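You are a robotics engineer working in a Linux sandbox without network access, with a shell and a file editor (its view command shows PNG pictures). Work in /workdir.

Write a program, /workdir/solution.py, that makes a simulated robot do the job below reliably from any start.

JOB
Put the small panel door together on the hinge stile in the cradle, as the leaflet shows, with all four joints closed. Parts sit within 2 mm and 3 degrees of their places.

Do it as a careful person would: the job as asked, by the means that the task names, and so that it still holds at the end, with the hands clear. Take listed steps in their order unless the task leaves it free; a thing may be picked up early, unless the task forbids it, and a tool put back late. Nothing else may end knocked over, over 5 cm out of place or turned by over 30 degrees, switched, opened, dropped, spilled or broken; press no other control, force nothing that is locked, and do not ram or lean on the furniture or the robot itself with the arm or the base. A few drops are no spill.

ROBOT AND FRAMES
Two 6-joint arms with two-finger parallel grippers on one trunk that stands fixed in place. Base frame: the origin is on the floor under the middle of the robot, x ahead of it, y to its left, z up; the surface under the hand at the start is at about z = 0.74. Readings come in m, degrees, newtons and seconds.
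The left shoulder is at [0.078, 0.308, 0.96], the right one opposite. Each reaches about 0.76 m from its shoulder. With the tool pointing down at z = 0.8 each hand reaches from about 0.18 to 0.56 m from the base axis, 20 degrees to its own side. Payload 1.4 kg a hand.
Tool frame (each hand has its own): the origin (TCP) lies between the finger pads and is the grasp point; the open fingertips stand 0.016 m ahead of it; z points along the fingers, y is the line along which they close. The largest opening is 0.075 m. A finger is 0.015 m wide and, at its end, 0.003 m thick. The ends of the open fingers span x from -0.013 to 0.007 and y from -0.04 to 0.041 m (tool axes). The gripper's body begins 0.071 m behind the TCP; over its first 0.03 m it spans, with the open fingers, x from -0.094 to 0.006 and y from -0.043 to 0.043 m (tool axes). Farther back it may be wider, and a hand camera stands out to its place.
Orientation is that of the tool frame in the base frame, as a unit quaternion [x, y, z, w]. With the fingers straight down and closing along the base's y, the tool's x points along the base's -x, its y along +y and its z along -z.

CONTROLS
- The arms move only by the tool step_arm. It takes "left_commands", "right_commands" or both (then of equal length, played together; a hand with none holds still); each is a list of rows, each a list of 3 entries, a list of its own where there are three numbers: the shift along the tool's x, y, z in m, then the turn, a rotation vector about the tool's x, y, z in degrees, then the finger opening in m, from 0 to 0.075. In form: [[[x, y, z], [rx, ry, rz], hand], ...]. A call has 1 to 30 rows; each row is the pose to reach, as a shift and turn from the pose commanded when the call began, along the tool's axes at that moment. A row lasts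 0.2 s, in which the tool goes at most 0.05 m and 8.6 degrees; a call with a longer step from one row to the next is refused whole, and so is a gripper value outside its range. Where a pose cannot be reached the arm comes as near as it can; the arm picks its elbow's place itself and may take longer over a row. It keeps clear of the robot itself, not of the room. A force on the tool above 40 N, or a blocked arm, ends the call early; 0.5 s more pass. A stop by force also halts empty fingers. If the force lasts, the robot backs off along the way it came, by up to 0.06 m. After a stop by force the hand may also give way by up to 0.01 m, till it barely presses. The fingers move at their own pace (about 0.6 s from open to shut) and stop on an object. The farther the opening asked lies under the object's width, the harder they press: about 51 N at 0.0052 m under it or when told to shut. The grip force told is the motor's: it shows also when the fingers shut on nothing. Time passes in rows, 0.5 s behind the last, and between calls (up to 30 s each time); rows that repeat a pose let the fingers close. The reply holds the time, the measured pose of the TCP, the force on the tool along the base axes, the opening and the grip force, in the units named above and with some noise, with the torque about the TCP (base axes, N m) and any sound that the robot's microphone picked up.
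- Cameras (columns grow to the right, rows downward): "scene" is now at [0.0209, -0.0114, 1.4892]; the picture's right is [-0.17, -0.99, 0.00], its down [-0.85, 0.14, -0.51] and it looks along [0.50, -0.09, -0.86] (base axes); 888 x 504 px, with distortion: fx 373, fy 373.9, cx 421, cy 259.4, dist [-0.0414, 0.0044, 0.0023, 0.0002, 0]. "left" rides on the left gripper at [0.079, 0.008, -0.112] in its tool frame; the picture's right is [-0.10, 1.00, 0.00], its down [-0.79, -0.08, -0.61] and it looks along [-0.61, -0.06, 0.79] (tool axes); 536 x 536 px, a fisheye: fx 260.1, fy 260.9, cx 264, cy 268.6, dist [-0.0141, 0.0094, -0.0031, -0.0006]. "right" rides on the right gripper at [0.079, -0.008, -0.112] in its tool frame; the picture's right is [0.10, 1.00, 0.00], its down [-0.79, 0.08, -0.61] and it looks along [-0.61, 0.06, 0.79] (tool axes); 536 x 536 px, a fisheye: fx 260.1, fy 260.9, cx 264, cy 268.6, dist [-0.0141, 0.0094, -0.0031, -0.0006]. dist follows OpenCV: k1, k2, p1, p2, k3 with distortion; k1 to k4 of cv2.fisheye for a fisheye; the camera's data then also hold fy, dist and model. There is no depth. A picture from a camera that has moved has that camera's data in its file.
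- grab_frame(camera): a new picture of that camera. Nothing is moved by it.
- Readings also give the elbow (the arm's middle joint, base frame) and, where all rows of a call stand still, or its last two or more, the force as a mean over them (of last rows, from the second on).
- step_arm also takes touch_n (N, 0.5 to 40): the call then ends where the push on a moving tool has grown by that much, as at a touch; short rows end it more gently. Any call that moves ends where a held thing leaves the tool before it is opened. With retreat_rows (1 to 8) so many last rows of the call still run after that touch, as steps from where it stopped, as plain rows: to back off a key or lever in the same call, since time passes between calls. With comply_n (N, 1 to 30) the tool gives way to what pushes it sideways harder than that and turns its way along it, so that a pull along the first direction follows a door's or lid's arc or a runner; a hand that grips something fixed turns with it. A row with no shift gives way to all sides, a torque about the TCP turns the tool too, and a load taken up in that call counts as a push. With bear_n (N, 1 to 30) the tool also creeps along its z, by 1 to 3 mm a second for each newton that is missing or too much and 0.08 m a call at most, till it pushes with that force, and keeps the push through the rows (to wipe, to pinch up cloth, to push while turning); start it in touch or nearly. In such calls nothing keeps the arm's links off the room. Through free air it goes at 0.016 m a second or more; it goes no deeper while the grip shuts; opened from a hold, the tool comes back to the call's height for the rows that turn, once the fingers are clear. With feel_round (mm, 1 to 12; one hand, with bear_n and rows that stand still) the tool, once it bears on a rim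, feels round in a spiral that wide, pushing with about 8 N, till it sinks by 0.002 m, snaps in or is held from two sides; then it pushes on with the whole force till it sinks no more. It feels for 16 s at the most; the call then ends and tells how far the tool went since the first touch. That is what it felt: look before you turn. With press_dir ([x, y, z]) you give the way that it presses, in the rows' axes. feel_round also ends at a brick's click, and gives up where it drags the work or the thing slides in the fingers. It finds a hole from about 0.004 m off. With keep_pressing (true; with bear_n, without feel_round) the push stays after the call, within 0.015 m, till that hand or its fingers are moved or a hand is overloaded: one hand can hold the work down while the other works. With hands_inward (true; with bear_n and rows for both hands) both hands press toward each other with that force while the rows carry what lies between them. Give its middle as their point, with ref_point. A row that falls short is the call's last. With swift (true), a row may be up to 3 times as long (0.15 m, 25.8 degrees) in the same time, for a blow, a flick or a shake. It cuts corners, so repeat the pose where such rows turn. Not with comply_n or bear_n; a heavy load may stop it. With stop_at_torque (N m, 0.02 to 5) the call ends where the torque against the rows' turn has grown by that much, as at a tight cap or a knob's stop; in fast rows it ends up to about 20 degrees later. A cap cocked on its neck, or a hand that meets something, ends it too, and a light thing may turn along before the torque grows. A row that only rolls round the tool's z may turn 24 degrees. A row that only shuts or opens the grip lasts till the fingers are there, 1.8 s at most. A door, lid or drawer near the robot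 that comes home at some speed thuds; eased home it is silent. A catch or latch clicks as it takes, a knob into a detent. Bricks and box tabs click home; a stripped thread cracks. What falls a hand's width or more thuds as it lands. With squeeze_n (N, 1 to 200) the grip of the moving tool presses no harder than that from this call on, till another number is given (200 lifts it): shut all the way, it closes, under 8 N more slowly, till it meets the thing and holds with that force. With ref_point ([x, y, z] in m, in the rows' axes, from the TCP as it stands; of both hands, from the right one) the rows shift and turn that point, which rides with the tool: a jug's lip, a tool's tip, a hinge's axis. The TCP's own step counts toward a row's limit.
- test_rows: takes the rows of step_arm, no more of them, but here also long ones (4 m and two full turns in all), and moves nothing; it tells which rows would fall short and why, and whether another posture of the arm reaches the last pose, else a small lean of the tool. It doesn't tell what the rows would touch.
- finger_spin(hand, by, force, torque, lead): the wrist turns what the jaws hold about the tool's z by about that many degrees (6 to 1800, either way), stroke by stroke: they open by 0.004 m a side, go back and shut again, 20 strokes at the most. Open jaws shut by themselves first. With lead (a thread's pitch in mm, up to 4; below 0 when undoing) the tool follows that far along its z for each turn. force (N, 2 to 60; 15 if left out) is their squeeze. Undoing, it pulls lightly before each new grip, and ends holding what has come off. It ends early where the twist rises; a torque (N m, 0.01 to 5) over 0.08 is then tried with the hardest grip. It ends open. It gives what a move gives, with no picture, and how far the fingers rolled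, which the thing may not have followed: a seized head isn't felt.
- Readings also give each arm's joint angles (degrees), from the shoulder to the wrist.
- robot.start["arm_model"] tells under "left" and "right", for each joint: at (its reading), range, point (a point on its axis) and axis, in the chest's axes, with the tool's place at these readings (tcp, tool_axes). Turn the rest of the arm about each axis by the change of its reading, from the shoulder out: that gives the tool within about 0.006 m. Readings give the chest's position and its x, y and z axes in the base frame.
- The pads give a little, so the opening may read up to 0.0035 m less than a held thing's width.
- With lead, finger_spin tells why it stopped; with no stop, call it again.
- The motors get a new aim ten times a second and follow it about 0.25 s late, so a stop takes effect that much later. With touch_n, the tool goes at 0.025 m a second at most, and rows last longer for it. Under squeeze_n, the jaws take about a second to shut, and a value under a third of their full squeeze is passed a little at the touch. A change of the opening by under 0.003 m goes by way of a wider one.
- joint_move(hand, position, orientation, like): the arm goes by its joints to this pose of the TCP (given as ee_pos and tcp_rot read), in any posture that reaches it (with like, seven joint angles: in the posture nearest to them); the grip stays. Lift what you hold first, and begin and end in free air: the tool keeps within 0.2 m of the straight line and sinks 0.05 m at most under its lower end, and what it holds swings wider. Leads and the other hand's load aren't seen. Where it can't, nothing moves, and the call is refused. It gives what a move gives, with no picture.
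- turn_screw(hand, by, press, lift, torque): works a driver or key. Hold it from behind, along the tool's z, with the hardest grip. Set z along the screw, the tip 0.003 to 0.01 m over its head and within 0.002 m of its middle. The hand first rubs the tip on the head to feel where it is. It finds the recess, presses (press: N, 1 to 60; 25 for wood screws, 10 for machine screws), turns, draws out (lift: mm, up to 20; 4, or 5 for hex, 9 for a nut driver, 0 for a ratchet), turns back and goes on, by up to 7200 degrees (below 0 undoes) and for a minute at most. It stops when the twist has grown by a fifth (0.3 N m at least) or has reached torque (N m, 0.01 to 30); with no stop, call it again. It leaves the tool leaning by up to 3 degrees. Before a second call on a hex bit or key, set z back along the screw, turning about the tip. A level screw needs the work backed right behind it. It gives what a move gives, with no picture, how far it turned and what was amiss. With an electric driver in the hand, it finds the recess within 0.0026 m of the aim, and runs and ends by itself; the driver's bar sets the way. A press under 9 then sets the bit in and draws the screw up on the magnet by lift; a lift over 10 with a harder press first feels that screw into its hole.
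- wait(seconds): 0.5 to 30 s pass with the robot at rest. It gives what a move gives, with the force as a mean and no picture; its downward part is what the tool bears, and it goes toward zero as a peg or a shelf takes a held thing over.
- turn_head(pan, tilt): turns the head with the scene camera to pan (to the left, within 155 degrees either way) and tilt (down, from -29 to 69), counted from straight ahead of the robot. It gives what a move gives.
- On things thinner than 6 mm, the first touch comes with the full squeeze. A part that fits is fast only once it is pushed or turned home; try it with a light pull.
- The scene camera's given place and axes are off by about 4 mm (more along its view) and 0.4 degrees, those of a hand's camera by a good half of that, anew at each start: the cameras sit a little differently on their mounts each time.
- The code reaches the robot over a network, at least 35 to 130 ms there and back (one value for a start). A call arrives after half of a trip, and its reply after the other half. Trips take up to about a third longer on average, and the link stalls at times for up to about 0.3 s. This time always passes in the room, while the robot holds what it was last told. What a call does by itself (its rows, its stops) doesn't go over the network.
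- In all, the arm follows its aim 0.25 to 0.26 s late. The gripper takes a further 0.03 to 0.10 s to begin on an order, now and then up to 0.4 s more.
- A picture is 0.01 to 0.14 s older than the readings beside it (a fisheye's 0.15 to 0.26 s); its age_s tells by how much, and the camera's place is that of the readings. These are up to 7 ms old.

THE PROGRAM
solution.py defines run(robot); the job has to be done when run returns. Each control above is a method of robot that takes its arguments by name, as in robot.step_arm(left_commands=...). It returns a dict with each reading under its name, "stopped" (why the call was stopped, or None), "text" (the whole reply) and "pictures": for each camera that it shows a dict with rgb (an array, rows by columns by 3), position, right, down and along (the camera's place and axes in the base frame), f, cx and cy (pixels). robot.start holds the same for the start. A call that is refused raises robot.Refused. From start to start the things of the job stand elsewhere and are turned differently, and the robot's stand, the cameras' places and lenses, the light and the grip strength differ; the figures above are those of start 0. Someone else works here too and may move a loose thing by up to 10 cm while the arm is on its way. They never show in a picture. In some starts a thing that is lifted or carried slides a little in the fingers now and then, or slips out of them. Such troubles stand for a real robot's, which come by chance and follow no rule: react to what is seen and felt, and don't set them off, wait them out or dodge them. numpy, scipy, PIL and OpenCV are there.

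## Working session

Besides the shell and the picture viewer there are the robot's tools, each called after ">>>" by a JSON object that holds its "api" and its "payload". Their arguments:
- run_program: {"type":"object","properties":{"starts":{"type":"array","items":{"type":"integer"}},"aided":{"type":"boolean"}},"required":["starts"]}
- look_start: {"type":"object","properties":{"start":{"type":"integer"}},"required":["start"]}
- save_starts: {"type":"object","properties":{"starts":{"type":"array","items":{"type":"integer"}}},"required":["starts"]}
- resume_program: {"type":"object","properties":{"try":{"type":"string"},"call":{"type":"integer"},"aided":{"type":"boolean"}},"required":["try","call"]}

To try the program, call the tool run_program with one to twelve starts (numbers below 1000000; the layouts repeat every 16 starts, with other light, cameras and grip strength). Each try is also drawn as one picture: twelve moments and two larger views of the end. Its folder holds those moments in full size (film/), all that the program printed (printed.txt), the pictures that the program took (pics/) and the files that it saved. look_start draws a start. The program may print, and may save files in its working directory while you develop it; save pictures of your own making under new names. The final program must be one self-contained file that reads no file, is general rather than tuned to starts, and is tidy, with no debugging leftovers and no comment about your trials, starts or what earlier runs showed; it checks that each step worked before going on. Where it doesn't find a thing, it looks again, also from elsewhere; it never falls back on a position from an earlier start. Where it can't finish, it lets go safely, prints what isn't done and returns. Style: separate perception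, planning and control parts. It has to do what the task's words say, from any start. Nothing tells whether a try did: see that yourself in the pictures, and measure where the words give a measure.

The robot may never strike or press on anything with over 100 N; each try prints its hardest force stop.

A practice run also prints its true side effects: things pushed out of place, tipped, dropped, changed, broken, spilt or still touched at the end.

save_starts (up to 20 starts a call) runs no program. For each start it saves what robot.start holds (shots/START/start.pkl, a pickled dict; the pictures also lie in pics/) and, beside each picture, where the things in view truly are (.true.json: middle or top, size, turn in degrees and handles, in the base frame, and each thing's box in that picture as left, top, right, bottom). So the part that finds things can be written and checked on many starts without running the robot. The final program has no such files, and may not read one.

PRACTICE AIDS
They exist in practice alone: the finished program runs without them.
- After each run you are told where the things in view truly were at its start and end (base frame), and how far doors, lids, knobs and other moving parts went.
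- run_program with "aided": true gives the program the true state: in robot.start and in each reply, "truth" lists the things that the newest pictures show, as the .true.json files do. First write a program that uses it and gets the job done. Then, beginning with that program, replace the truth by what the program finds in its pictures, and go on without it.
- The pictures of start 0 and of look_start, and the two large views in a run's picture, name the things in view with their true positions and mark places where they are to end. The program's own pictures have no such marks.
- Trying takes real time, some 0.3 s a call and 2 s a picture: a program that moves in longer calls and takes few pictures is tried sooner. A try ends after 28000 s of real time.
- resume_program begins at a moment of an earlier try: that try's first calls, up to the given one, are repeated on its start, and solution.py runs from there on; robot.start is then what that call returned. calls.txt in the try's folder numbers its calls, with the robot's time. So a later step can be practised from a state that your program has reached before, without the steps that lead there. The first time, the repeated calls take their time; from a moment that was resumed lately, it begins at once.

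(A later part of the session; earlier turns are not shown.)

```bash
cd /workdir/dev; cat p4_vision.py p5_calib.py
```

```text
# ======================================================================================================
# Perception: pictures, and fitting shapes to them
# ======================================================================================================

def smooth_step(x, lo, hi):
    return np.clip((x - lo) / (hi - lo), 0, 1)


def sample(image, pixels):
    """Bilinear values of an image at an array of pixel positions."""
    flat = pixels.reshape(-1, 2).astype(np.float32)
    padded = np.zeros((-(-max(len(flat), 1) // 1024) * 1024, 2), np.float32)
    padded[:len(flat)] = flat
    values = cv2.remap(image, padded.reshape(-1, 1024, 2), None, cv2.INTER_LINEAR, borderMode=cv2.BORDER_REPLICATE)
    return values.reshape(len(padded), -1)[:len(flat)].reshape(pixels.shape[:-1] + image.shape[2:])


class View:
    """One picture with its camera model, its estimated pose T and maps of what each pixel may show."""

    def __init__(self, picture, table_tint=None):
        self.lens = picture
        along = unit(picture['along'])
        right = unit(picture['right'] - along * (along @ picture['right']))
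        self.read = pose(np.column_stack([right, np.cross(along, right), along]), picture['position'])
        self.T = self.read.copy()
        rgb = picture['rgb'].astype(np.float32)
        self.size = np.array(rgb.shape[1::-1])
        self.free = np.zeros(rgb.shape[:2], np.float32)
        self.free[3:-3, 3:-3] = 1
        if picture['model'] == 'fisheye':
            self.free *= ndimage.binary_erosion(ndimage.binary_fill_holes(cv2.medianBlur(picture['rgb'], 5).max(-1) > 7), iterations=5)
        self.colour = rgb @ np.array([[.33, 1, .5], [.34, -1, .5], [.33, 0, -1]], np.float32)
        soft = np.log(cv2.GaussianBlur(rgb, (0, 0), 0.7) + 3)
        tint = np.dstack([soft[..., 0] - soft[..., 1], soft[..., 2] - soft[..., 1], soft[..., 1]])
        self.tint = self._table_tint(tint) if table_tint is None else table_tint
        self.redness, blueness, light = np.moveaxis(tint - self.tint.astype(np.float32), -1, 0)
        ratio = -blueness / np.maximum(self.redness, 0.05)
        self.table = 1 - smooth_step(self.redness, 0.05, 0.11)
        red = smooth_step(self.redness, 0.28, 0.4) * (1 - smooth_step(ratio, 0.24, 0.36)) * (1 - smooth_step(light, 0.0, 0.3))
        wood = smooth_step(self.redness, 0.12, 0.22) * smooth_step(-blueness, 0.02, 0.08) * (1 - red)
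        glare = smooth_step(rgb[..., 0], 246, 253) * smooth_step(rgb[..., 1] - rgb[..., 2], 10, 25)
        self.table *= 1 - glare
        white = (1 - self.table) * (1 - red) * (1 - wood) * smooth_step(light, -0.6, -0.25)
        self.light, self.blank = light, smooth_step(rgb[..., 0], 240, 252)
        self.maps = np.dstack([np.maximum(wood, glare), red, white]).astype(np.float32)

    def _table_tint(self, tint):
        """The colour of the green bench top, against which all other colours are judged."""
        usable = tint[(self.free > 0) & (tint[..., 2] > np.log(45))]
        green = usable[:, 0] + 0.5 * usable[:, 1]
        return np.median(usable[green < np.percentile(green, 4) + 0.03], axis=0)

    def image_of(self, points):
        """Pixels of points given in the camera's own frame."""
        lens, k = self.lens, [float(k) for k in self.lens['dist']]
        x, y, z = np.moveaxis(points, -1, 0)
        if lens['model'] == 'fisheye':
            r = np.sqrt(x * x + y * y) + 1e-12
            t = np.minimum(np.arctan2(r, z), 1.6)
            s = t * (1 + t * t * (k[0] + t * t * (k[1] + t * t * (k[2] + t * t * k[3])))) / r
            u, v = x * s, y * s
        else:
            z = np.maximum(z, np.sqrt(x * x + y * y) / 2.2 + 1e-9)
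            x, y = x / z, y / z
            r2 = x * x + y * y
            s = 1 + r2 * (k[0] + r2 * (k[1] + r2 * k[4]))
            u, v = x * s + 2 * k[2] * x * y + k[3] * (r2 + 2 * x * x), y * s + k[2] * (r2 + 2 * y * y) + 2 * k[3] * x * y
        return np.stack([lens['f'] * u + lens['cx'], lens['fy'] * v + lens['cy']], -1)

    def project(self, points):
        return self.image_of((points - self.T[:3, 3]) @ self.T[:3, :3])

    def rays(self, pixels):
        """Unit directions in the base frame through the pixels."""
        lens = self.lens
        K = np.array([[lens['f'], 0, lens['cx']], [0, lens['fy'], lens['cy']], [0, 0, 1.0]])
        undistort = cv2.fisheye.undistortPoints if lens['model'] == 'fisheye' else cv2.undistortPoints
        flat = undistort(np.asarray(pixels, float).reshape(-1, 1, 2), K, np.asarray(lens['dist'], float))[:, 0]
        d = np.column_stack([flat, np.ones(len(flat))])
        return d / np.linalg.norm(d, axis=1, keepdims=True) @ self.T[:3, :3].T

    def on_plane(self, pixels, z):
        d = self.rays(pixels)
        return self.T[:3, 3] + d * ((z - self.T[2, 3]) / np.minimum(d[:, 2], -1e-3))[:, None]

    def paint(self, outlines, margin=0):
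        """A mask of the convex outlines, which are given as pixels."""
        mask = np.zeros(self.free.shape, np.uint8)
        for pixels in outlines:
            cv2.fillConvexPoly(mask, cv2.convexHull(np.round(pixels * 16).astype(np.int32)), 1, shift=4)
        return cv2.dilate(mask, cv2.getStructuringElement(cv2.MORPH_ELLIPSE, (2 * margin + 1,) * 2))

    def cover(self, outlines, margin):
        """Marks the convex outlines, given as pixels, as hidden."""
        self.free *= 1 - self.paint(outlines, margin)

    def unhidden(self, points, bodies):
        seen = np.ones(len(points), bool)
        for body in bodies:
            seen[seen] = ~body.hides(self.T[:3, 3], points[seen])
        return seen


class Edges:
    """The edge points of one body that a view should show, and what is to be expected across each."""

    def __init__(self, view, body, bodies, spacing=4.0, masked=True):
        self.view, self.body = view, body
        shape, R, eye = body.shape, body.T[:3, :3], view.T[:3, 3]
        points = apply(body.T, shape.points)
        sight = eye - points
        sight /= np.linalg.norm(sight, axis=1, keepdims=True)
        n1, n2 = shape.n1 @ R.T, shape.n2 @ R.T
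        f1, f2 = (n1 * sight).sum(1), (n2 * sight).sum(1)
        pixels = view.project(points)
        tangent = view.project(points + 1.5 * MM * shape.along @ R.T) - pixels
        pitch = np.linalg.norm(tangent, axis=1) + 1e-6
        stride = 2 ** np.round(np.log2(np.maximum(spacing / pitch, 1))).astype(int)
        keep = (shape.order % stride == 0) & (pitch > 0.25) & np.where(shape.convex, np.maximum(f1, f2), np.minimum(f1, f2)).clip(0).astype(bool)
        if masked:
            keep &= sample(view.free, pixels) > 0.99
        keep[keep] = view.unhidden((points + 0.15 * MM * (n1 + n2))[keep], bodies)
        self.index = np.flatnonzero(keep)
        self.local, self.pixels, self.material = shape.points[keep], pixels[keep], shape.material[keep]
        self.tangent = tangent[keep] / pitch[keep, None]
        self.normal = self.tangent[:, ::-1] * [1, -1]
        points, n1, n2, convex = points[keep], n1[keep], n2[keep], shape.convex[keep]

        def across(direction):
            return np.sign(((view.project(points + 0.1 * MM * direction) - self.pixels) * self.normal).sum(1))

        self.dark = across(shape.dark[keep] @ R.T) * shape.dark[keep].any(1)
        outline = ~convex | (np.minimum(f1, f2)[keep] <= 0.03)
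        self.outward = across(np.where(convex[:, None], n1 + n2, -n1)) * outline * (self.dark == 0)
        self.grazing = np.minimum(np.abs(f1), np.abs(f2))[keep]

    def __len__(self):
        return len(self.local)

    def measure(self, reach):
        """Finds, within reach pixels across each edge point, the strongest steps of colour."""
        view = self.view
        offsets = np.arange(-reach - 2, reach + 2.01, 0.5)
        across = self.pixels[:, None] + offsets[:, None] * self.normal[:, None]
        strip = across[:, :, None] + np.array([-1.4, 0, 1.4])[:, None] * self.tangent[:, None, None]
        colour = sample(view.colour, strip).mean(2)
        step = colour[:, 3:-1] - colour[:, 1:-3] + 0.6 * (colour[:, 4:] - colour[:, :-4])
        size = np.sqrt((step ** 2) @ np.array([1, 2.5, 1.5], np.float32))
        peak = (size[:, 1:-1] > size[:, :-2]) & (size[:, 1:-1] >= size[:, 2:])
        bend = np.minimum(size[:, :-2] - 2 * size[:, 1:-1] + size[:, 2:], -1e-6)
        place = offsets[3:-3] + 0.25 * np.clip((size[:, :-2] - size[:, 2:]) / bend, -1, 1)
        contrast = size[:, 1:-1] / (colour[:, 3:-3, 0] + 30)
        strength = contrast ** 2 / (contrast ** 2 + 0.2 ** 2)
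        kind = np.take_along_axis(sample(view.maps, across), self.material[:, None, None], 2)[..., 0]
        leaving = (kind[:, :-6] - kind[:, 6:]) * self.outward[:, None]
        inner = np.where(self.outward[:, None] > 0, kind[:, :-6], kind[:, 6:])
        factor = np.where(self.outward[:, None] != 0, np.clip(0.15 + 0.35 * inner + 0.5 * leaving, 0.02, 1),
                          0.1 + 0.4 * np.minimum(kind[:, :-6], kind[:, 6:]))
        darker = -step[:, 1:-1, 0] * self.dark[:, None]
        factor = np.where(self.dark[:, None] != 0, np.where(darker > 0, 0.9, 0.02), factor)
        self.strength = strength * factor * peak * (sample(view.free, across[:, 3:-3]) > 0.99)
        best = np.argsort(-self.strength, axis=1)[:, :4]
        self.strength, self.place = np.take_along_axis(self.strength, best, 1), np.take_along_axis(place, best, 1)

    def residuals(self, width):
        """Distance to the likeliest step across each point, and how far it can be trusted."""
        points = apply(self.body.T, self.local)
        gap = self.place - ((self.view.project(points) - self.pixels) * self.normal).sum(1)[:, None]
        weight = self.strength * np.exp(-0.5 * (gap / width) ** 2)
        best = weight.argmax(1)[:, None]
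        return points, np.take_along_axis(gap, best, 1)[:, 0], np.take_along_axis(weight, best, 1)[:, 0]

    def gradient(self, points):
        """Pixels across the edge per metre that a point moves along the base axes."""
        here = self.view.project(points)
        return np.stack([((self.view.project(points + 1e-5 * e) - here) * self.normal).sum(1) for e in np.eye(3)], 1) / 1e-5

    def support(self):
        """Mean agreement of the outline and the slot rims with the picture, from 0 to 1."""
        telling = (self.outward != 0) | (self.dark != 0)
        return float(self.residuals(0.8)[2][telling].mean()) if telling.any() else 0.0


class Fit:
    """Adjusts the poses of bodies and views together until the bodies' edges match the pictures."""

    def __init__(self, views, bodies, others=()):
        self.views, self.bodies, self.all = list(views), list(bodies), list(bodies) + list(others)
        self.nodes, self.priors, self.edges = [], [], []

    def loosen(self, node, cov, T=None, base=None):
        """Lets a pose vary about T, which is given in the frame of base if there is one."""
        if node not in self.nodes:
            self.nodes.append(node)
        if T is None:
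            T = node.T.copy() if base is None else inv(base.T) @ node.T
        self.priors.append((node, base, T, np.linalg.inv(cov)))
        return self

    def _columns(self, node):
        start = 6 * self.nodes.index(node)
        return slice(start, start + 6)

    def _step(self, width):
        n = 6 * len(self.nodes)
        H, g = np.zeros((n, n)), np.zeros(n)
        for edges in self.edges:
            points, gap, weight = edges.residuals(width)
            slope = edges.gradient(points)
            J = np.zeros((len(points), n))
            for node, sign in ((edges.body, 1), (edges.view, -1)):
                if node in self.nodes:
                    J[:, self._columns(node)] = sign * np.hstack([slope, np.cross(points - node.T[:3, 3], slope)])
            weighted = J.T * weight / max(width, 0.8) ** 2
            H += weighted @ J
            g += weighted @ gap
        self.seen = H.copy()
        self.strain = 0.0
        for node, base, T, information in self.priors:
            error = difference(T if base is None else base.T @ T, node.T)
            J = np.zeros((6, n))
            J[:, self._columns(node)] = np.eye(6)
            if base in self.nodes:
                lever = skew(node.T[:3, 3] - base.T[:3, 3])
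                J[:, self._columns(base)] = -np.block([[np.eye(3), -lever], [np.zeros((3, 3)), np.eye(3)]])
            H += J.T @ information @ J
            g += J.T @ information @ error
            self.strain += error @ information @ error
        self.cov = np.linalg.inv(H)
        for node, d in zip(self.nodes, (self.cov @ g).reshape(-1, 6)):
            node.T = nudged(node.T, d)

    def solve(self, widths=(3, 2, 1.2, 0.8)):
        for width in widths:
            self.edges = [e for v in self.views for b in self.bodies if len(e := Edges(v, b, self.all))]
            for edges in self.edges:
                edges.measure(np.ceil(2.5 * width))
            for _ in range(4):
                self._step(width)
        return self

    def support(self, body=None, view=None):
        """Agreement with the pictures, from 0 to 1, and the number of edge points it rests on."""
        chosen = [e for e in self.edges if body in (None, e.body) and view in (None, e.view)]
        counts = [np.count_nonzero((e.outward != 0) | (e.dark != 0)) for e in chosen]
        return sum(e.support() * n for e, n in zip(chosen, counts)) / max(sum(counts), 1), sum(counts)

    def covariance(self, node):
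        return self.cov[self._columns(node), self._columns(node)]


def search(node, cov, views, bodies, others=(), keep=3, seed=0):
    """Coarse poses for one view or one body, drawn from cov, at which the bodies' colours match the pictures best."""
    random, origin = np.random.default_rng(seed), node.T[:3, 3]
    root, sets = np.linalg.cholesky(cov), []
    for view, body in itertools.product(views, bodies):
        edges = Edges(view, body, [*bodies, *others], spacing=7.0, masked=False)
        rim = edges.outward != 0
        if rim.any():
            sets.append((view, apply(body.T, edges.local[rim]), (edges.normal * edges.outward[:, None])[rim], edges.material[rim]))
    if not sets:
        return [node.T.copy()]
    blurred = {}

    def score(draws, blur):
        d = draws @ root.T
        moves = np.tile(np.eye(4), (len(d), 1, 1))
        moves[:, :3, :3] = Rotation.from_rotvec(d[:, 3:]).as_matrix()
        moves[:, :3, 3] = origin + d[:, :3] - moves[:, :3, :3] @ origin
        if node in views:
            moves = np.linalg.inv(moves)
        total = -0.15 * (draws ** 2).sum(1)
        for view, points, outward, material in sets:
            pixels = view.image_of(place(inv(view.T) @ moves, points).astype(np.float32))
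            if (view, blur) not in blurred:
                blurred[view, blur] = cv2.GaussianBlur((view.maps - 0.4) * view.free[..., None], (0, 0), blur)
            inner, outer = (sample(blurred[view, blur], pixels + np.float32(s * blur * outward))[:, np.arange(len(points)), material] for s in (-1.2, 1.2))
            total = total + (inner - 0.8 * outer).sum(1)
        return total

    draws = np.vstack([np.zeros(6), random.normal(size=(900, 6)) * random.uniform(0.4, 1.3, (900, 1))])
    for blur, scale, survivors in ((5.0, 0.35, 16), (3.0, 0.2, 12), (3.0, 0.1, 10), (1.6, 0.06, 10), (1.6, 0.03, 10)):
        best = draws[np.argsort(-score(draws, blur))[:survivors]]
        draws = np.vstack([best, np.repeat(best, 25, 0) + scale * random.normal(size=(25 * survivors, 6))])
    found = []
    for draw in draws[np.argsort(-score(draws, 1.6))[:60]]:
        if len(found) < keep and all(np.linalg.norm(draw - other) > 0.3 for other in found):
            found.append(draw)
    return [nudged(node.T, root @ draw) for draw in found]


# ======================================================================================================
# Perception: where the hands truly are
# ======================================================================================================

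class Calibration:
    """Kalman estimate of how an arm differs from its readings: its base, its joints' zeros and sag, its camera's seat."""

    SIGMA = np.concatenate([np.full(3, 9 * MM), np.full(2, 0.9 * DEG), np.array([1, 1.2, 1.2, 2.5, 2.2, 2.2]) * DEG,
                            np.array([.5, .5, .5, .5, .4, .4]) * DEG, np.full(3, 1.6 * MM), np.full(3, 0.25 * DEG)])
    PLAY = np.array([0.3, 0.15, 0.15, 0.3, 0.35, 0.35]) * DEG

    def __init__(self, side):
        self.side, self.P, self.postures = side, np.diag(self.SIGMA ** 2), []
        self.local = np.eye(4)
        self._set(np.zeros(len(self.SIGMA)))

    def _set(self, x):
        self.x = x
        foot = np.array([.06, .3 * SIDES[self.side], .9])
        self.base = self.local @ shifted(turned(np.eye(4), [x[3], x[4], 0], foot), x[:3])
        self.mount = nudged(camera_mount(self.side), x[17:23])

    def bend(self, q):
        """True joint angles less those read."""
        pitch, swing = q[..., 1:4].sum(-1), q[..., 4] - np.pi / 2
        reach = np.sin(pitch) * (1 + np.cos(swing)) / 2
        load = np.stack([np.sin(q[..., 1]), np.sin(q[..., 1] + q[..., 2] - FOREARM_SET), reach, np.tanh(6 * reach),
                         np.tanh(4 * np.sin(swing) * np.cos(pitch)), np.tanh(4 * np.sin(pitch) * np.sin(q[..., 5]))], -1)
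        return self.x[5:11] + (load * self.x[11:17]) @ np.eye(6)[[1, 2, 3, 3, 4, 5]]

    def tool(self, q):
        return self.base @ forward(self.side, q + self.bend(q))

    def camera(self, q):
        return self.tool(q) @ self.mount

    def joints(self, T):
        """Readings at which the tool truly has the pose, or each of a stack of poses."""
        q = joints(self.side, inv(self.base) @ T)
        return q - self.bend(q - self.bend(q))

    def _sensitivity(self, q):
        x, here, columns = self.x, self.camera(q), []
        for step in np.eye(len(x)) * 1e-5:
            self._set(x + step)
            columns.append(difference(self.camera(q), here) / 1e-5)
        self._set(x)
        return np.array(columns).T

    def doubt(self, q):
        """Covariance of the camera's predicted pose."""
        H, J = self._sensitivity(q), jacobian(self.side, q, self.camera(q)[:3, 3])
        return H @ self.P @ H.T + (J * self.PLAY ** 2) @ J.T + spread(1.0, 0.12)

    def correct(self, q=None, T=None):
        """Makes the camera's pose at q come out as T, for moves near q; with no arguments, undoes that."""
        self.local = np.eye(4) if q is None else T @ inv(self.camera(q)) @ self.local
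        self._set(self.x)

    def learn(self, q, T, cov):
        """Takes in a camera pose that was fitted with doubt(q) as its prior, once for each posture."""
        self.correct()
        if all(np.abs(q - seen).max() > 8 * DEG for seen in self.postures):
            self.postures.append(q)
            prior = self.doubt(q)
            gain = self.P @ self._sensitivity(q).T @ np.linalg.inv(prior)
            self._set(self.x + gain @ difference(T, self.camera(q)))
            self.P = self.P - gain @ (prior - cov) @ gain.T
        self.correct(q, T)
```

```bash
cd /workdir/dev; cat p6_survey.py p6z_sight.py
```

```text
# ======================================================================================================
# Perception: finding things on the bench
# ======================================================================================================

class Bench:
    """The outline of the green bench top, whose front edge is the only one that a hand may reach round."""

    BORDER, UNDERCUT = 0.016, 0.08

    def __init__(self, view):
        green = ndimage.binary_opening((view.table * view.free > 0.5) & (view.light > -1.1), iterations=3)
        labels, count = ndimage.label(green)
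        if not count:
            raise Trouble('the bench is not in view')
        areas = np.bincount(labels.ravel())[1:]
        pixels = np.argwhere(np.isin(labels, 1 + np.flatnonzero(areas > 0.06 * areas.max())))[::3, ::-1]
        points = view.on_plane(pixels, TABLE_Z)
        corners = cv2.convexHull(points[np.hypot(points[:, 0], points[:, 1]) < 1.3, :2].astype(np.float32))[:, 0]
        sides = np.roll(corners, -1, 0) - corners
        self.inward = directions(sides[:, ::-1] * [-1, 1])
        self.levels, self.front = (corners * self.inward).sum(1), np.argmin(sides[:, 1])

    def inside(self, points):
        """How far inside the rim each of the points lies."""
        return (points[..., :2] @ self.inward.T - self.levels).min(-1)

    def overhang(self, points):
        return self.levels[self.front] - points[..., :2] @ self.inward[self.front]

    def distance(self, points):
        out, high = self.overhang(points) - self.BORDER, points[..., 2] - TABLE_Z
        return np.where(out > 0, np.minimum(np.hypot(out, np.maximum(high, 0)), high + self.UNDERCUT), high)


class Clues:
    """For each pixel and material of a view, how much it speaks for or against a thing not yet known."""

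    def __init__(self, view, known, bench):
        self.view = view
        claimed = np.zeros(view.maps.shape, np.float32)
        for body in known:
            outlines = [view.project(apply(body.T, wire(corners))) for corners in body.shape.corners]
            for material, pixels in zip(body.shape.materials, outlines):
                claimed[..., material] = np.maximum(claimed[..., material], view.paint([pixels], 1))
            if body.shape is LEAFLET_STAND:
                claimed[..., WOOD] = np.maximum(claimed[..., WOOD], 0.6 * view.paint(outlines))
        grid = np.stack(np.meshgrid(*[np.arange(1, n, 3) for n in view.size]), -1)
        over_bench = bench.inside(view.on_plane(grid, TABLE_Z)).reshape(grid.shape[:2]) > 0.003
        over_bench = cv2.resize(over_bench.astype(np.float32), tuple(view.size), interpolation=cv2.INTER_NEAREST)
        against = (1 - view.maps) * ((0.4 + 1.1 * view.table) * (1 - claimed.max(-1)))[..., None]
        self.gain = ((view.maps * (1 - claimed) * over_bench[..., None] - against) * view.free[..., None]).astype(np.float32)

    def rate(self, shape, poses):
        """Share of the shape's skin that would account for unexplained pixels, for each of a stack of poses."""
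        seen = inv(self.view.T) @ poses
        points, eyes = place(seen, shape.skin).astype(np.float32), np.linalg.inv(seen)[:, :3, 3]
        facing = (eyes @ shape.skin_normal.T - (shape.skin * shape.skin_normal).sum(1)) / np.sqrt((points ** 2).sum(-1))
        gain = sample(self.gain, self.view.image_of(points))[:, np.arange(len(shape.skin)), shape.skin_material]
        return 3 * (gain * np.maximum(facing, 0)).mean(1)


def overlap(shape, poses, bodies):
    """How deep the shape would stick in the bench or the bodies, for each of a stack of poses."""
    points = place(poses, np.vstack([shape.skin[:120], *shape.corners]))
    depth = (TABLE_Z - points[..., 2]).max(1)
    for body in bodies:
        depth = np.maximum(depth, -body.distance(points).min(1))
    return np.maximum(depth, 0)


def lies_under(part, bodies):
    """Whether lifting the part would take another one along."""
    lifted = np.array([shifted(part.T, height * UP) for height in (0.015, 0.03)])
    return overlap(part.shape, lifted, [body for body in bodies if body.shape in (RAIL, PANEL, STILE)]).max() > 2 * MM


def spun(poses, yaw, shift):
    """Each of a stack of poses turned about the vertical through its origin, and shifted."""
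    moved = poses.copy()
    moved[:, :3, :3] = Rotation.from_rotvec(np.outer(yaw, UP)).as_matrix() @ poses[:, :3, :3]
    moved[:, :3, 3] += shift
    return moved


def rough_poses(clues, shape, known, near=None, keep=8):
    """Resting poses at which a shape would account for most of what the views leave unexplained."""
    random, first, count = np.random.default_rng(0), clues[0], 1500 * (2 + len(STANCES[shape]))
    seeds = np.argwhere(first.gain[..., np.unique(shape.materials)].max(-1) > 0.3)[:, ::-1]
    if near is not None and len(seeds):
        seeds = seeds[np.linalg.norm(first.view.on_plane(seeds, near[0][2]) - near[0], axis=1) < near[1]]
    if not len(seeds):
        return []
    kinds = random.integers(len(STANCES[shape]), size=count)
    poses = np.array(STANCES[shape])[kinds]
    spots = first.view.on_plane(random.choice(seeds, count), poses[:, 2, 3])
    poses = spun(poses, random.uniform(0, 2 * np.pi, count), spots * [1, 1, 0])
    aside = np.einsum('kij,kj->ki', poses[:, :3, :3], random.choice(shape.skin, count)) * [0.8, 0.8, 0]
    poses[::3, :3, 3] += aside[::3]

    def rate(stack):
        return np.concatenate([np.mean([c.rate(shape, stack[i:i + 1000]) for c in clues], 0) for i in range(0, len(stack), 1000)])

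    def distinct(poses, scores, kinds, limit):
        chosen, ends = [], place(poses, np.diag(shape.bounds[1]))
        for i in np.argsort(-scores)[:600]:
            middle, axes = poses[chosen, :3, 3] - poses[i, :3, 3], ends[chosen] - ends[i]
            if not ((kinds[chosen] == kinds[i]) & (np.linalg.norm(middle, axis=1) < 0.012) & (np.linalg.norm(axes, axis=2).max(1, initial=0) < 0.03)).any():
                chosen.append(i)
        return chosen[:limit]

    chosen = distinct(poses, rate(poses), kinds, 60)
    poses, kinds = poses[chosen], kinds[chosen]
    for scale in (1, 1, 0.5, 0.5, 0.25, 0.12):
        steps = random.normal(size=(len(poses), 16, 3)) * scale * (np.arange(16) > 0)[:, None]
        trials = spun(np.repeat(poses, 16, 0), 8 * DEG * steps[..., 2].ravel(), (steps * [0.008, 0.008, 0]).reshape(-1, 3))
        scores = rate(trials).reshape(-1, 16)
        poses, scores = trials.reshape(-1, 16, 4, 4)[np.arange(len(poses)), scores.argmax(1)], scores.max(1)
    scores -= 15 * np.maximum(overlap(shape, poses, known) - 3 * MM, 0)
    return list(poses[distinct(poses, scores, kinds, keep)])


def lies_square(T, shape):
    return np.abs(T[2, :3]).max() > 0.998 and abs((shape.corners @ T[2, :3]).min() + T[2, 3] - TABLE_Z) < 2 * MM


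def find(name, shape, views, known, bench, near=None, least=0.6):
    """The body of that shape which best accounts for what the known ones leave unexplained, or None."""
    clues, best = [Clues(view, known, bench) for view in views], (least, None)
    for T in rough_poses(clues, shape, known, near):
        body, square = Body(name, shape, T), lies_square(T, shape) or shape is LEAFLET
        fit = Fit(views, [body], known).loosen(body, spread([5, 5, 0.5], [0.5, 0.5, 4]) if square else spread([8, 8, 6], [8, 8, 5])).solve()
        body.cov = fit.covariance(body) + (spread([2, 2, 0.3], [0.3, 0.3, 0.5]) if square else spread(3, 3))
        share = np.mean([c.rate(shape, body.T[None])[0] for c in clues])
        score = share + fit.support()[0] + 0.08 * square - 15 * max(overlap(shape, body.T[None], known)[0] - 3 * MM, 0)
        body.dbg = (share, *fit.support(), score)  #D
        body.doubtful = score < 1.5 or not square
        if score > best[0]:
            best = score, body
    return best[1]


def agreement(view, body, bodies):
    """The share of a body's visible skin that has its colour in the view; 1 where too little of it is visible."""
    shape = body.shape
    points = apply(body.T, shape.skin + 0.3 * MM * shape.skin_normal)
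    facing = (directions(view.T[:3, 3] - points) * (shape.skin_normal @ body.T[:3, :3].T)).sum(1)
    pixels = view.project(points)
    seen = (facing > 0.25) & (sample(view.free, pixels) > 0.99) & view.unhidden(points, bodies)
    if seen.sum() < 8:
        return 1.0
    colours = sample(view.maps, pixels[seen])
    colours[:, WHITE] = 1 - sample(view.table, pixels[seen])
    colours += sample(view.blank, pixels[seen])[:, None]
    return float(np.minimum(2 * colours[np.arange(seen.sum()), shape.skin_material[seen]], 1).mean())


def groove_marks(view, rail, bodies):
    """For the rail's +x and -x face: how striped it looks, and how much that counts."""
    marks, across = [], np.linspace(-7.5, 7.5, 13) * MM
    for s in (1, -1):
        points = apply(rail.T, [[(s * 22.6 * MM, y, z) for y in across] for z in np.linspace(-46, 46, 16) * MM])
        pixels = view.project(points)
        seen = (view.unhidden(points.reshape(-1, 3), bodies).reshape(points.shape[:2]) & (sample(view.free, pixels) > 0.99)).all(1)
        along = unit(pixels[-1, 6] - pixels[0, 6])
        span = np.abs((pixels[:, -1] - pixels[:, 0]) @ (along[::-1] * [1, -1]))
        seen &= span > 3
        if seen.sum() < 4:
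            marks.append((0.0, 0.0))
            continue
        profile = np.median(np.log(sample(view.colour, pixels[seen])[..., 0] + 5), 0)
        lips = np.interp(np.arange(13), [1.5, 10.5], [profile[1:3].mean(), profile[10:12].mean()])
        marks.append(((lips - profile)[4:9].max(), seen.mean() * min(span[seen].mean() / 10, 1) ** 2))
    return np.array(marks)


class Sight:
    """Keeps the poses of the things on the bench, of the hands and of what they hold up to date."""

    def __init__(self, robot, arms):
        self.robot, self.arms = robot, arms
        self.bodies, self.bench, self.scene, self.tints, self.stocked = [], None, None, {}, False

    def named(self, name):
        return next((body for body in self.bodies if body.name == name), None)

    def besides(self, *excluded):
        return [body for body in self.bodies if body not in excluded]

    def take(self, camera):
        """A new view in which the arms are masked."""
        view = View(self.robot.grab_frame(camera=camera)['pictures'][camera], self.tints.get(camera))
        self.tints[camera], view.arm = view.tint, self.arms.get(camera)
        if view.arm:
            view.q = joints(camera, view.read @ inv(camera_mount(camera)))
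            view.T = view.arm.calibration.camera(view.q)
            view.cover([view.image_of(apply(inv(camera_mount(camera)), wire(piece))) for piece in hand_outline(view.arm.width)], 3)
        return view

    def mask_arms(self, view):
        shell = Rotation.random(40, random_state=0).apply(EX)
        for arm in self.arms.values():
            if arm is not view.arm:
                centres, radii = (np.concatenate(v) for v in zip(arm.links(), (apply(arm.tool, CAMERA_BALLS[:, :3]), CAMERA_BALLS[:, 3])))
                pieces = [apply(arm.tool, wire(piece)) for piece in hand_outline(arm.width)] + list(centres[:, None] + radii[:, None, None] * shell)
                ahead = [(piece - view.T[:3, 3]) @ view.T[:3, 2] > 0.01 for piece in pieces]
                view.cover([view.project(piece[keep]) for piece, keep in zip(pieces, ahead) if keep.sum() > 3], 4)
        return view

    def loads(self):
        return [arm.held for arm in self.arms.values() if arm.load]

    def overview(self):
        """A new view from the head, set in line with what is known."""
        self.scene = self.mask_arms(self.take('scene'))
        if self.bench is None:
            self.bench = Bench(self.scene)
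        Fit([self.scene], self._landmarks()).loosen(self.scene, spread(4, 0.4)).solve()
        return self.scene

    def discover(self, name, views, near=None):
        """Searches the views for a thing. If it is there, that replaces what was known of it."""
        old, filled = self.named(name), name == 'panel rest' and not self.stocked
        known = self.besides(old) + self.loads()
        body = find(name, FULL_REST if filled else THINGS[name], views, known, self.bench, near)
        note('discover', name, body and (np.round(body.dbg, 2).tolist(), body.T[:3, 3] / MM, body.T[2, :3] * 10))  #D
        if body is None:
            return None
        body.shape = LEAFLET_STAND if name == 'leaflet' else THINGS[name]
        if name == 'cradle':
            body.T = frame([*body.T[:2, 3], STANCES[CRADLE][0][2, 3]], UP, body.T[:3, 1] * np.sign(body.T[0, 1]))
        self.bodies = self.besides(old) + [body]
        if filled:
            self.stocked = True
            self.bodies += [Body(part, THINGS[part], body.T @ pose(None, SLOTS[THINGS[part]]), spread([4, 2, 0.5], [1.5, 0.3, 1], body.T))
                            for part in ('panel', 'stile')]
        return body

    def missing(self):
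        return [name for name in THINGS if not self.named(name) and name not in [load.name for load in self.loads()]]

    def take_stock(self, views):
        """Drops what is no longer where it was, and searches the views for all that is missing."""
        shares = {body: agreement(views[0], body, self.bodies + self.loads()) for body in self._landmarks(self.named('cradle'))}
        note('stock', ' '.join(f'{b.name}:{s:.2f}' for b, s in shares.items()))  #D
        doubted = [body for body, share in shares.items() if share < 0.7]
        self.bodies = self.besides(*doubted)
        for name in THINGS:
            if name in self.missing() and (self.stocked or name not in ('panel', 'stile')):
                self.discover(name, views)
        self.bodies += [body for body in doubted if shares[body] > 0.45 and not self.named(body.name)]

    def confirms(self, body, fit):
        """Whether the pictures of a fit show the body where it is thought to be."""
        support, count = fit.support(body)
        share = min(agreement(view, body, fit.all) for view in fit.views)
        note('  confirms', body.name, round(support, 2), count, round(share, 2))  #D
        return share > (0.6 if support > 0.5 else 0.75) and (support > (0.1 if body.shape is PANEL else 0.25) or count < 12)

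    def _landmarks(self, *excluded):
        return [body for body in self.besides(*excluded) if body.shape is not LEAFLET_STAND]

    @staticmethod
    def _best_start(node, cov, views, bodies, others, T):
        """Moves the node to the one of its own and the searched poses from which a fit ends best."""
        def fitted(start):
            node.T = start
            fit = Fit(views, bodies, others).loosen(node, cov, T).solve((3, 1.5))
            support, count = fit.support()
            return support * count - 0.3 * fit.strain, node.T, support

        expected = node.T
        trials = [fitted(expected)]
        if trials[0][2] < 0.5 or np.trace(cov[:3, :3]) > (9 * MM) ** 2:
            node.T = expected
            trials += [fitted(start) for start in search(node, cov, views, bodies, others, keep=2)]
        node.T = max(trials, key=lambda trial: trial[0])[1]

    def look(self, arms, unsure=()):
        """Takes a picture with each of the arms' cameras and fits everything in them. Returns the fit."""
        views, priors = [self.take(arm.side) for arm in arms], {}
        for view in views:
            calibration = view.arm.calibration
            local = calibration.local
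            priors[view] = calibration.doubt(view.q), inv(local) @ view.T
            self.mask_arms(view)
            self._best_start(view, priors[view][0], [view], self._landmarks(*unsure), [*unsure, *self.loads()], priors[view][1])
        held = {view: view.arm.load.at(view.T @ inv(view.arm.calibration.mount) @ view.arm.load.T) for view in views if view.arm.load}
        things = self._landmarks() + list(held.values())
        others = [body for body in self.bodies if body not in things] + [arm.held for arm in self.arms.values() if arm.load and arm not in arms]
        before = {body: body.T for body in things}
        for view, body in held.items():
            body.cov = np.kron(np.eye(2), view.arm.tool[:3, :3]) @ body.cov @ np.kron(np.eye(2), view.arm.tool[:3, :3].T)
        for body in things:
            if body in unsure or body in held.values() and np.trace(body.cov[:3, :3]) > (3 * MM) ** 2:
                self._best_start(body, body.cov, views, [body], [b for b in things + others if b is not body], body.T)
        fit = Fit(views, things, others)
        for view in views:
            fit.loosen(view, *priors[view])
        for body in self._landmarks(self.named('cradle')):
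            fit.loosen(body, *(body.anchor if body.anchor and body not in unsure else (body.cov, before[body])))
        for view, body in held.items():
            fit.loosen(body, body.cov, inv(view.arm.calibration.mount) @ view.arm.load.T, view)
        fit.solve((2, 1.2, 0.8))
        for body in self._landmarks(self.named('cradle')):
            if fit.support(body)[0] > 0.3:
                body.cov = fit.covariance(body) + spread(0.7, 0.3)
            else:
                body.T = before[body]
        for view in views:
            view.arm.calibration.learn(view.q, view.T, fit.covariance(view))
        for view, body in held.items():
            view.arm.load.T = view.arm.calibration.mount @ inv(view.T) @ body.T
            view.arm.load.cov = spread(1.2, 0.8)
            view.arm.load.doubtful = not self.confirms(body, fit)
        for body in self.bodies:
            if body.shape is RAIL and fit.support(body)[0] > 0.4:
                body.marks += [groove_marks(view, body, things) for view in views]
        dump_faces(self, fit)  #D
        note('look', [a.side[0] for a in arms], [f'{difference(v.T, priors[v][1]) / ([MM] * 3 + [DEG] * 3)}' for v in views], ' '.join(f'{b.name[:1] + b.name[-1]}:{fit.support(b)[0]:.2f}/{fit.support(b)[1]}' for b in things if fit.support(b)[1]))  #D
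        snap(fit)  #D
        return fit
```

```bash
cd /workdir/dev; cat p7_plan.py; cat p8_control.py
```

```text
# ======================================================================================================
# Planning: clearance and paths
# ======================================================================================================

def part_balls(shape):
    """Balls along the rim of each of a part's flat blocks."""
    centres, radii = [], []
    for lo, hi in shape.blocks:
        r = (hi[1] - lo[1]) / 2
        xs, zs = (np.linspace(lo[k] + r, hi[k] - r, 2 + int((hi[k] - lo[k] - 2 * r) / (18 * MM))) for k in (0, 2))
        rim = [(x, 0, z) for x, z in itertools.product(xs, zs) if x in xs[[0, -1]] or z in zs[[0, -1]]]
        centres += rim
        radii += [r] * len(rim)
    return np.array(centres), np.array(radii)


def gaps(centres, radii, other_centres, other_radii):
    """Least gap between each of a stack of ball sets and one other set."""
    squared = (centres ** 2).sum(-1)[..., None] + (other_centres ** 2).sum(-1) - 2 * centres @ other_centres.T
    return (np.sqrt(np.maximum(squared, 0)) - radii[:, None] - other_radii).min((-1, -2))


class Space:
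    """The room that one arm has, with a given finger opening and load, among bodies and the other arm."""

    TIP_LEEWAY = 6 * MM
    TRUNK = Body('trunk', Shape([box(45, 45, (900, 1600)), box((-200, 130), 420, (800, 900)), box(100, 100, (500, 800))]), np.eye(4))

    def __init__(self, calibration, bench, bodies, width, load=None, other=None):
        self.calibration, self.bench, self.bodies = calibration, bench, list(bodies)
        self.other, self.loaded = other, load is not None
        self.centres, self.radii = hand_balls(width)
        self.tips = np.flatnonzero((self.centres[:, 2] > 0))
        if load is not None:
            centres, radii = part_balls(load.shape)
            self.centres, self.radii = np.vstack([self.centres, apply(load.T, centres)]), np.concatenate([self.radii, radii])

    def balls(self, q):
        calibration = self.calibration
        links, radii = arm_balls(calibration.side, q + calibration.bend(q))
        centres = np.concatenate([place(calibration.tool(q), self.centres), apply(calibration.base, links)], 1)
        return centres.astype(np.float32), np.concatenate([self.radii, radii]).astype(np.float32)

    def clearance(self, q):
        """Least gap to anything for each of a stack of postures."""
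        return np.concatenate([np.zeros(0)] + [self._clearance(q[i:i + 300]) for i in range(0, len(q), 300)])

    def _clearance(self, q):
        centres, radii = self.balls(q)
        height = self.bench.distance(centres) - radii
        height[:, self.tips] += self.TIP_LEEWAY
        gap = height.min(1)
        own = len(self.radii)
        gap = np.minimum(gap, (np.linalg.norm(centres[:, :own] - centres[:, own, None], axis=-1) - radii[:own] - radii[own]).min(1))
        for body in self.bodies + [self.TRUNK]:
            balls = np.r_[:own, own + 4:len(radii)] if body is self.TRUNK else slice(None)
            gap = np.minimum(gap, (body.distance(centres[:, balls]) - radii[balls]).min(1))
        return gap if self.other is None else np.minimum(gap, gaps(centres, radii, *self.other) - 5 * MM)

    def rate(self, poses):
        """Joint angles, joint slack in degrees and clearance for each of a stack of tool poses."""
        q = self.calibration.joints(poses)
        room, gap = slack(q), np.full(len(q), -1.0)
        gap[room > 0] = self.clearance(q[room > 0])
        return q, room, gap

    def way_out(self, q, margin):
        """Postures, from q on, along the straight line that best leads into the open; a part in a seat goes up."""
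        tool, first = self.calibration.tool(q), self.clearance(q[None])[0]
        back, reaches = -tool[:3, 2], np.arange(0, 0.17 if self.loaded else 0.11, 0.005)
        ways = [UP] if self.loaded and first < 0 else [back, unit(UP + back + 1e-3 * EX), UP, unit(UP - EX)]
        best = -np.inf, q[None]
        for direction in ways if first < margin else []:
            way, room, gap = self.rate(np.array([shifted(tool, reach * direction) for reach in reaches]))
            way[0], gap[0], room[0] = q, first, 1
            count = np.cumprod((room > 0) & ((gap > first - 2 * MM) | (len(ways) == 1))).sum()
            gap = np.minimum(gap[:count], margin)
            best = max(best, (gap.sum() + gap.max() * (len(reaches) - count), way[:gap.argmax() + 1]), key=lambda option: option[0])
        return best[1]

    def path(self, start, goal, margin):
        """Postures to pass on a clear way: straight out of a tight start, through the open, and straight into a tight goal."""
        out, back = self.way_out(start, margin), self.way_out(goal, margin)[::-1]
        return [*out[1::2], out[-1], *self._crossing(out[-1], back[0], margin), *back[1:-1:2], goal]

    def _crossing(self, start, goal, margin):
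        """Postures to pass on a clear way; close to its ends the way may be as tight as they are."""
        ends = np.array([start, goal])
        tight, spots = self.clearance(ends) - 2 * MM, self.calibration.tool(ends)
        weights = np.array([1, 1, 0.7, 0.5, 0.4, 0.25])

        def clear(a, b):
            q = np.linspace(a, b, 2 + int(np.abs((b - a) * weights).sum() / (2.5 * DEG)))
            tools = self.calibration.tool(q)
            away = np.linalg.norm(tools[:, None, :3] - spots[:, :3], axis=-2) @ [0.05, 0.05, 0.05, 1]
            return (self.clearance(q) >= np.minimum(margin, (tight + 0.25 * away).min(1))).all()

        if clear(start, goal):
            return [goal]
        random, trees = np.random.default_rng(1), [[(start, None)], [(goal, None)]]
        for attempt in range(1500):
            grown, met = trees[attempt % 2], trees[1 - attempt % 2]
            if attempt % 6 < 4:
                T = self.calibration.tool(grown[random.integers(len(grown))][0])
                aim = self.calibration.joints(nudged(T, random.normal([-.04, 0, .07, 0, 0, 0], [.06, .06, .06, .25, .25, .25])))
            else:
                aim = random.uniform(np.array([-60, -30, 50, -70, 20, -110]) * DEG, np.array([70, 50, 160, 80, 160, 110]) * DEG)
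            if slack(aim) < 3:
                continue
            near = min(grown, key=lambda node: np.linalg.norm((node[0] - aim) * weights))
            aim = near[0] + (aim - near[0]) * min(1, 30 * DEG / np.linalg.norm((aim - near[0]) * weights))
            if not clear(near[0], aim):
                continue
            grown.append((aim, near))
            far = min(met, key=lambda node: np.linalg.norm((node[0] - aim) * weights))
            if clear(aim, far[0]):
                way = self._trace(grown[-1])[::-1] + self._trace(far)
                return self._shorten(way[::-1] if attempt % 2 else way, clear)
        raise Trouble(f'no clear way for the {self.calibration.side} arm')

    @staticmethod
    def _trace(node):
        way = []
        while node is not None:
            way.append(node[0])
            node = node[1]
        return way

    @staticmethod
    def _shorten(way, clear):
        kept, i = [], 0
        while i < len(way) - 1:
            i = next(j for j in range(len(way) - 1, i, -1) if j == i + 1 or clear(way[i], way[j]))
            kept.append(way[i])
        return kept


def viewpoint(space, current, targets, hiders, merit, margin, distance=(0.13, 0.3)):
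    """The merit and the posture for the best look at the target points; merit rates a stack of camera positions."""
    calibration, random = space.calibration, np.random.default_rng(2)
    count, middle = 6000, targets.mean(0)
    sight = random.normal(size=(count, 3))
    sight[:, 2] = -np.abs(sight[:, 2]) + 0.1
    sight /= np.linalg.norm(sight, axis=1, keepdims=True)
    eyes = middle - sight * random.uniform(distance[0], distance[1] + 0.15, (count, 1))
    down = np.cross(sight, np.cross(UP + 0.8 * EX + 0.7 * random.normal(size=(count, 3)), sight))
    down /= np.linalg.norm(down, axis=1, keepdims=True)
    askew = Rotation.from_rotvec(random.uniform([-0.65, -0.35, 0], [-0.25, 0.35, 0], (count, 3))).as_matrix()
    cameras = np.tile(np.eye(4), (count, 1, 1))
    cameras[:, :3, :3], cameras[:, :3, 3] = np.stack([np.cross(down, sight), down, sight], -1) @ askew, eyes
    q, room, gap = space.rate(cameras @ inv(calibration.mount))
    local = (targets - eyes[:, None]) @ cameras[:, :3, :3]
    local /= np.linalg.norm(local, axis=-1, keepdims=True)
    framed = (local[..., 2] > np.cos(53 * DEG)) & (local[..., 1] < -0.14 + 0.35 * np.maximum(np.abs(local[..., 0]) - 0.35, 0))
    score = (merit(eyes) + 4 * framed.mean(1) + 0.03 * np.minimum(room, 15) - 0.25 * np.abs(q - current).sum(1) / np.pi
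             - 8 * np.maximum(np.linalg.norm(eyes - middle, axis=1) - distance[1], 0))
    order = [i for i in np.argsort(-np.nan_to_num(score, nan=-99)) if room[i] > 5 and gap[i] > margin][:250]
    hidden = [np.any([body.hides(eyes[i], targets) for body in hiders], 0).mean() for i in order]
    return max(((score[i] - 6 * share, q[i]) for i, share in zip(order, hidden)), key=lambda found: found[0], default=(-np.inf, None))


# ======================================================================================================
# Control: moving the arms
# ======================================================================================================

class Arm:
    """Drives one arm by its joint angles and keeps track of what it was told and what it holds."""

    TREMOR = np.array([0.42, 1.1, -0.9, 0.65, 0.55, 0.55]) * DEG

    def __init__(self, robot, side):
        self.robot, self.side, self.calibration = robot, side, Calibration(side)
        self.grip, self.load, self.girth, self.bias = OPEN, None, 0, np.zeros(6)
        self._note(robot.start)
        self.aim = self.q

    def _note(self, reply):
        T = pose(Rotation.from_quat(reply[self.side + '_tcp_rot']).as_matrix(), reply[self.side + '_ee_pos'])
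        q = joints(self.side, T)
        read = np.delete(reply[self.side + '_joint angles'], 2) * DEG
        self.q = q if np.abs(q - read).max() < 0.5 * DEG else read
        self.width, self.force = reply[self.side + '_grip_width'], np.array(reply[self.side + '_ft_force'])

    @property
    def tool(self):
        return self.calibration.tool(self.q)

    @property
    def margin(self):
        """The room to keep from things on the way, which shrinks as the arm is calibrated."""
        return 0.02 + 0.035 / (1 + len(self.calibration.postures)) ** 2

    @property
    def held(self):
        return self.load.at(self.tool @ self.load.T)

    def links(self):
        centres, radii = arm_balls(self.side, (self.q + self.calibration.bend(self.q))[None])
        return apply(self.calibration.base, centres[0]), radii

    def synchronise(self):
        """Commands the present pose outright, so that later steps count from a known one."""
        self.aim = np.clip(self.q, Q_LOW + DEG, Q_HIGH - DEG)
        T = forward(self.side, self.aim)
        try:
            self._note(self.robot.joint_move(hand=self.side, position=T[:3, 3].tolist(),
                                             orientation=Rotation.from_matrix(T[:3, :3]).as_quat().tolist()))
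        except self.robot.Refused:
            pass

    def play(self, postures):
        """Passes through the postures, one row each unless a step is too long for that."""
        rows, last = [], self.aim
        for q in postures:
            q = np.clip(q, Q_LOW + 0.3 * DEG, Q_HIGH - 0.3 * DEG)
            q[2] = max(q[2], FOREARM_SET + 4 * DEG)
            for count in itertools.count(1):
                steps = np.linspace(last, q, count + 1)
                tools = forward(self.side, steps)
                moves = np.array([apart(a, b) for a, b in zip(tools, tools[1:])])
                if (moves.max(0) <= [0.04, 8 * DEG]).all() and np.abs(q - last).max() / count < 12 * DEG:
                    break
            rows += list(steps[1:])
            last = q
        for first in range(0, len(rows), 30):
            back, batch = inv(forward(self.side, self.aim)), rows[first:first + 30]
            commands = [[D[:3, 3].tolist(), (rotvec(D) / DEG).tolist(), self.grip] for D in back @ forward(self.side, batch)]
            reply = self.robot.step_arm(**{self.side + '_commands': commands})
            self._note(reply)
            self.aim = self.q if reply['stopped'] else batch[-1]
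            if self.load and self.width < 0.35 * self.girth:
                name, self.load = self.load.name, None
                raise Trouble(f'the {name} has slipped out of the {self.side} hand')
            if reply['stopped']:
                raise Trouble(f'the {self.side} arm was stopped: {reply["stopped"]}')

    def tremble(self, way, fading=10, lead=0):
        """Follows the readings in way with a tremor, which frees the joints of their friction and then fades."""
        rows = np.array(list(way) + [way[-1]] * (fading + 1)) + self.bias + lead
        size = np.concatenate([np.full(len(way), 0.9), np.linspace(1, 0.35, fading), [0]])
        self.play(rows + np.outer(size * (-1) ** (np.arange(len(rows)) // 2), self.TREMOR))

    def settle(self, way, tolerance=1.2 * MM, tries=2):
        """Follows the readings in way through free air and comes to rest at the last, learning the joints' sag."""
        for _ in range(tries):
            self.tremble(way)
            error = way[-1] - self.q
            shift, turn = apart(forward(self.side, way[-1]), forward(self.side, self.q))
            if shift > 4 * MM: note('  settle', error / DEG * 10, f'{shift / MM:.1f}mm {turn / DEG:.2f}', 'bias', self.bias / DEG * 10)  #D
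            if np.abs(error).max() > 2.5 * DEG:
                raise Trouble(f'the {self.side} arm is held back')
            self.bias = np.clip(self.bias + np.where(np.abs(error) > 0.3 * DEG, 0.8, 0.5) * error, -4 * DEG, 4 * DEG)
            if shift + 0.08 * turn < tolerance:
                break
            way = way[-1:]

    def line(self, T, step=6 * MM):
        """Readings along the straight way from the present true pose to T."""
        start = self.tool
        shift, turn = apart(T, start)
        count = max(1, int(np.ceil(max(shift / step, turn / (step / 0.15)))))
        q = self.calibration.joints(np.array([blend(start, T, (i + 1) / count) for i in range(count)]))
        if not (slack(q) > -2).all():
            raise Trouble(f'the {self.side} arm cannot reach')
        return list(q)

    def glide(self, T, **options):
        """Goes straight through free air to the true pose T."""
        self.settle(self.line(T), **options)

    def effort(self, force, point, q=None):
        """The lead of the command over the joints, now or at q, at which the tool exerts a force at a point."""
        return jacobian(self.side, self.q if q is None else q, point)[:3].T @ force / STIFFNESS

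        self.grip = float(np.clip(opening, 0, OPEN))
        self.play([self.aim] * 3)
```

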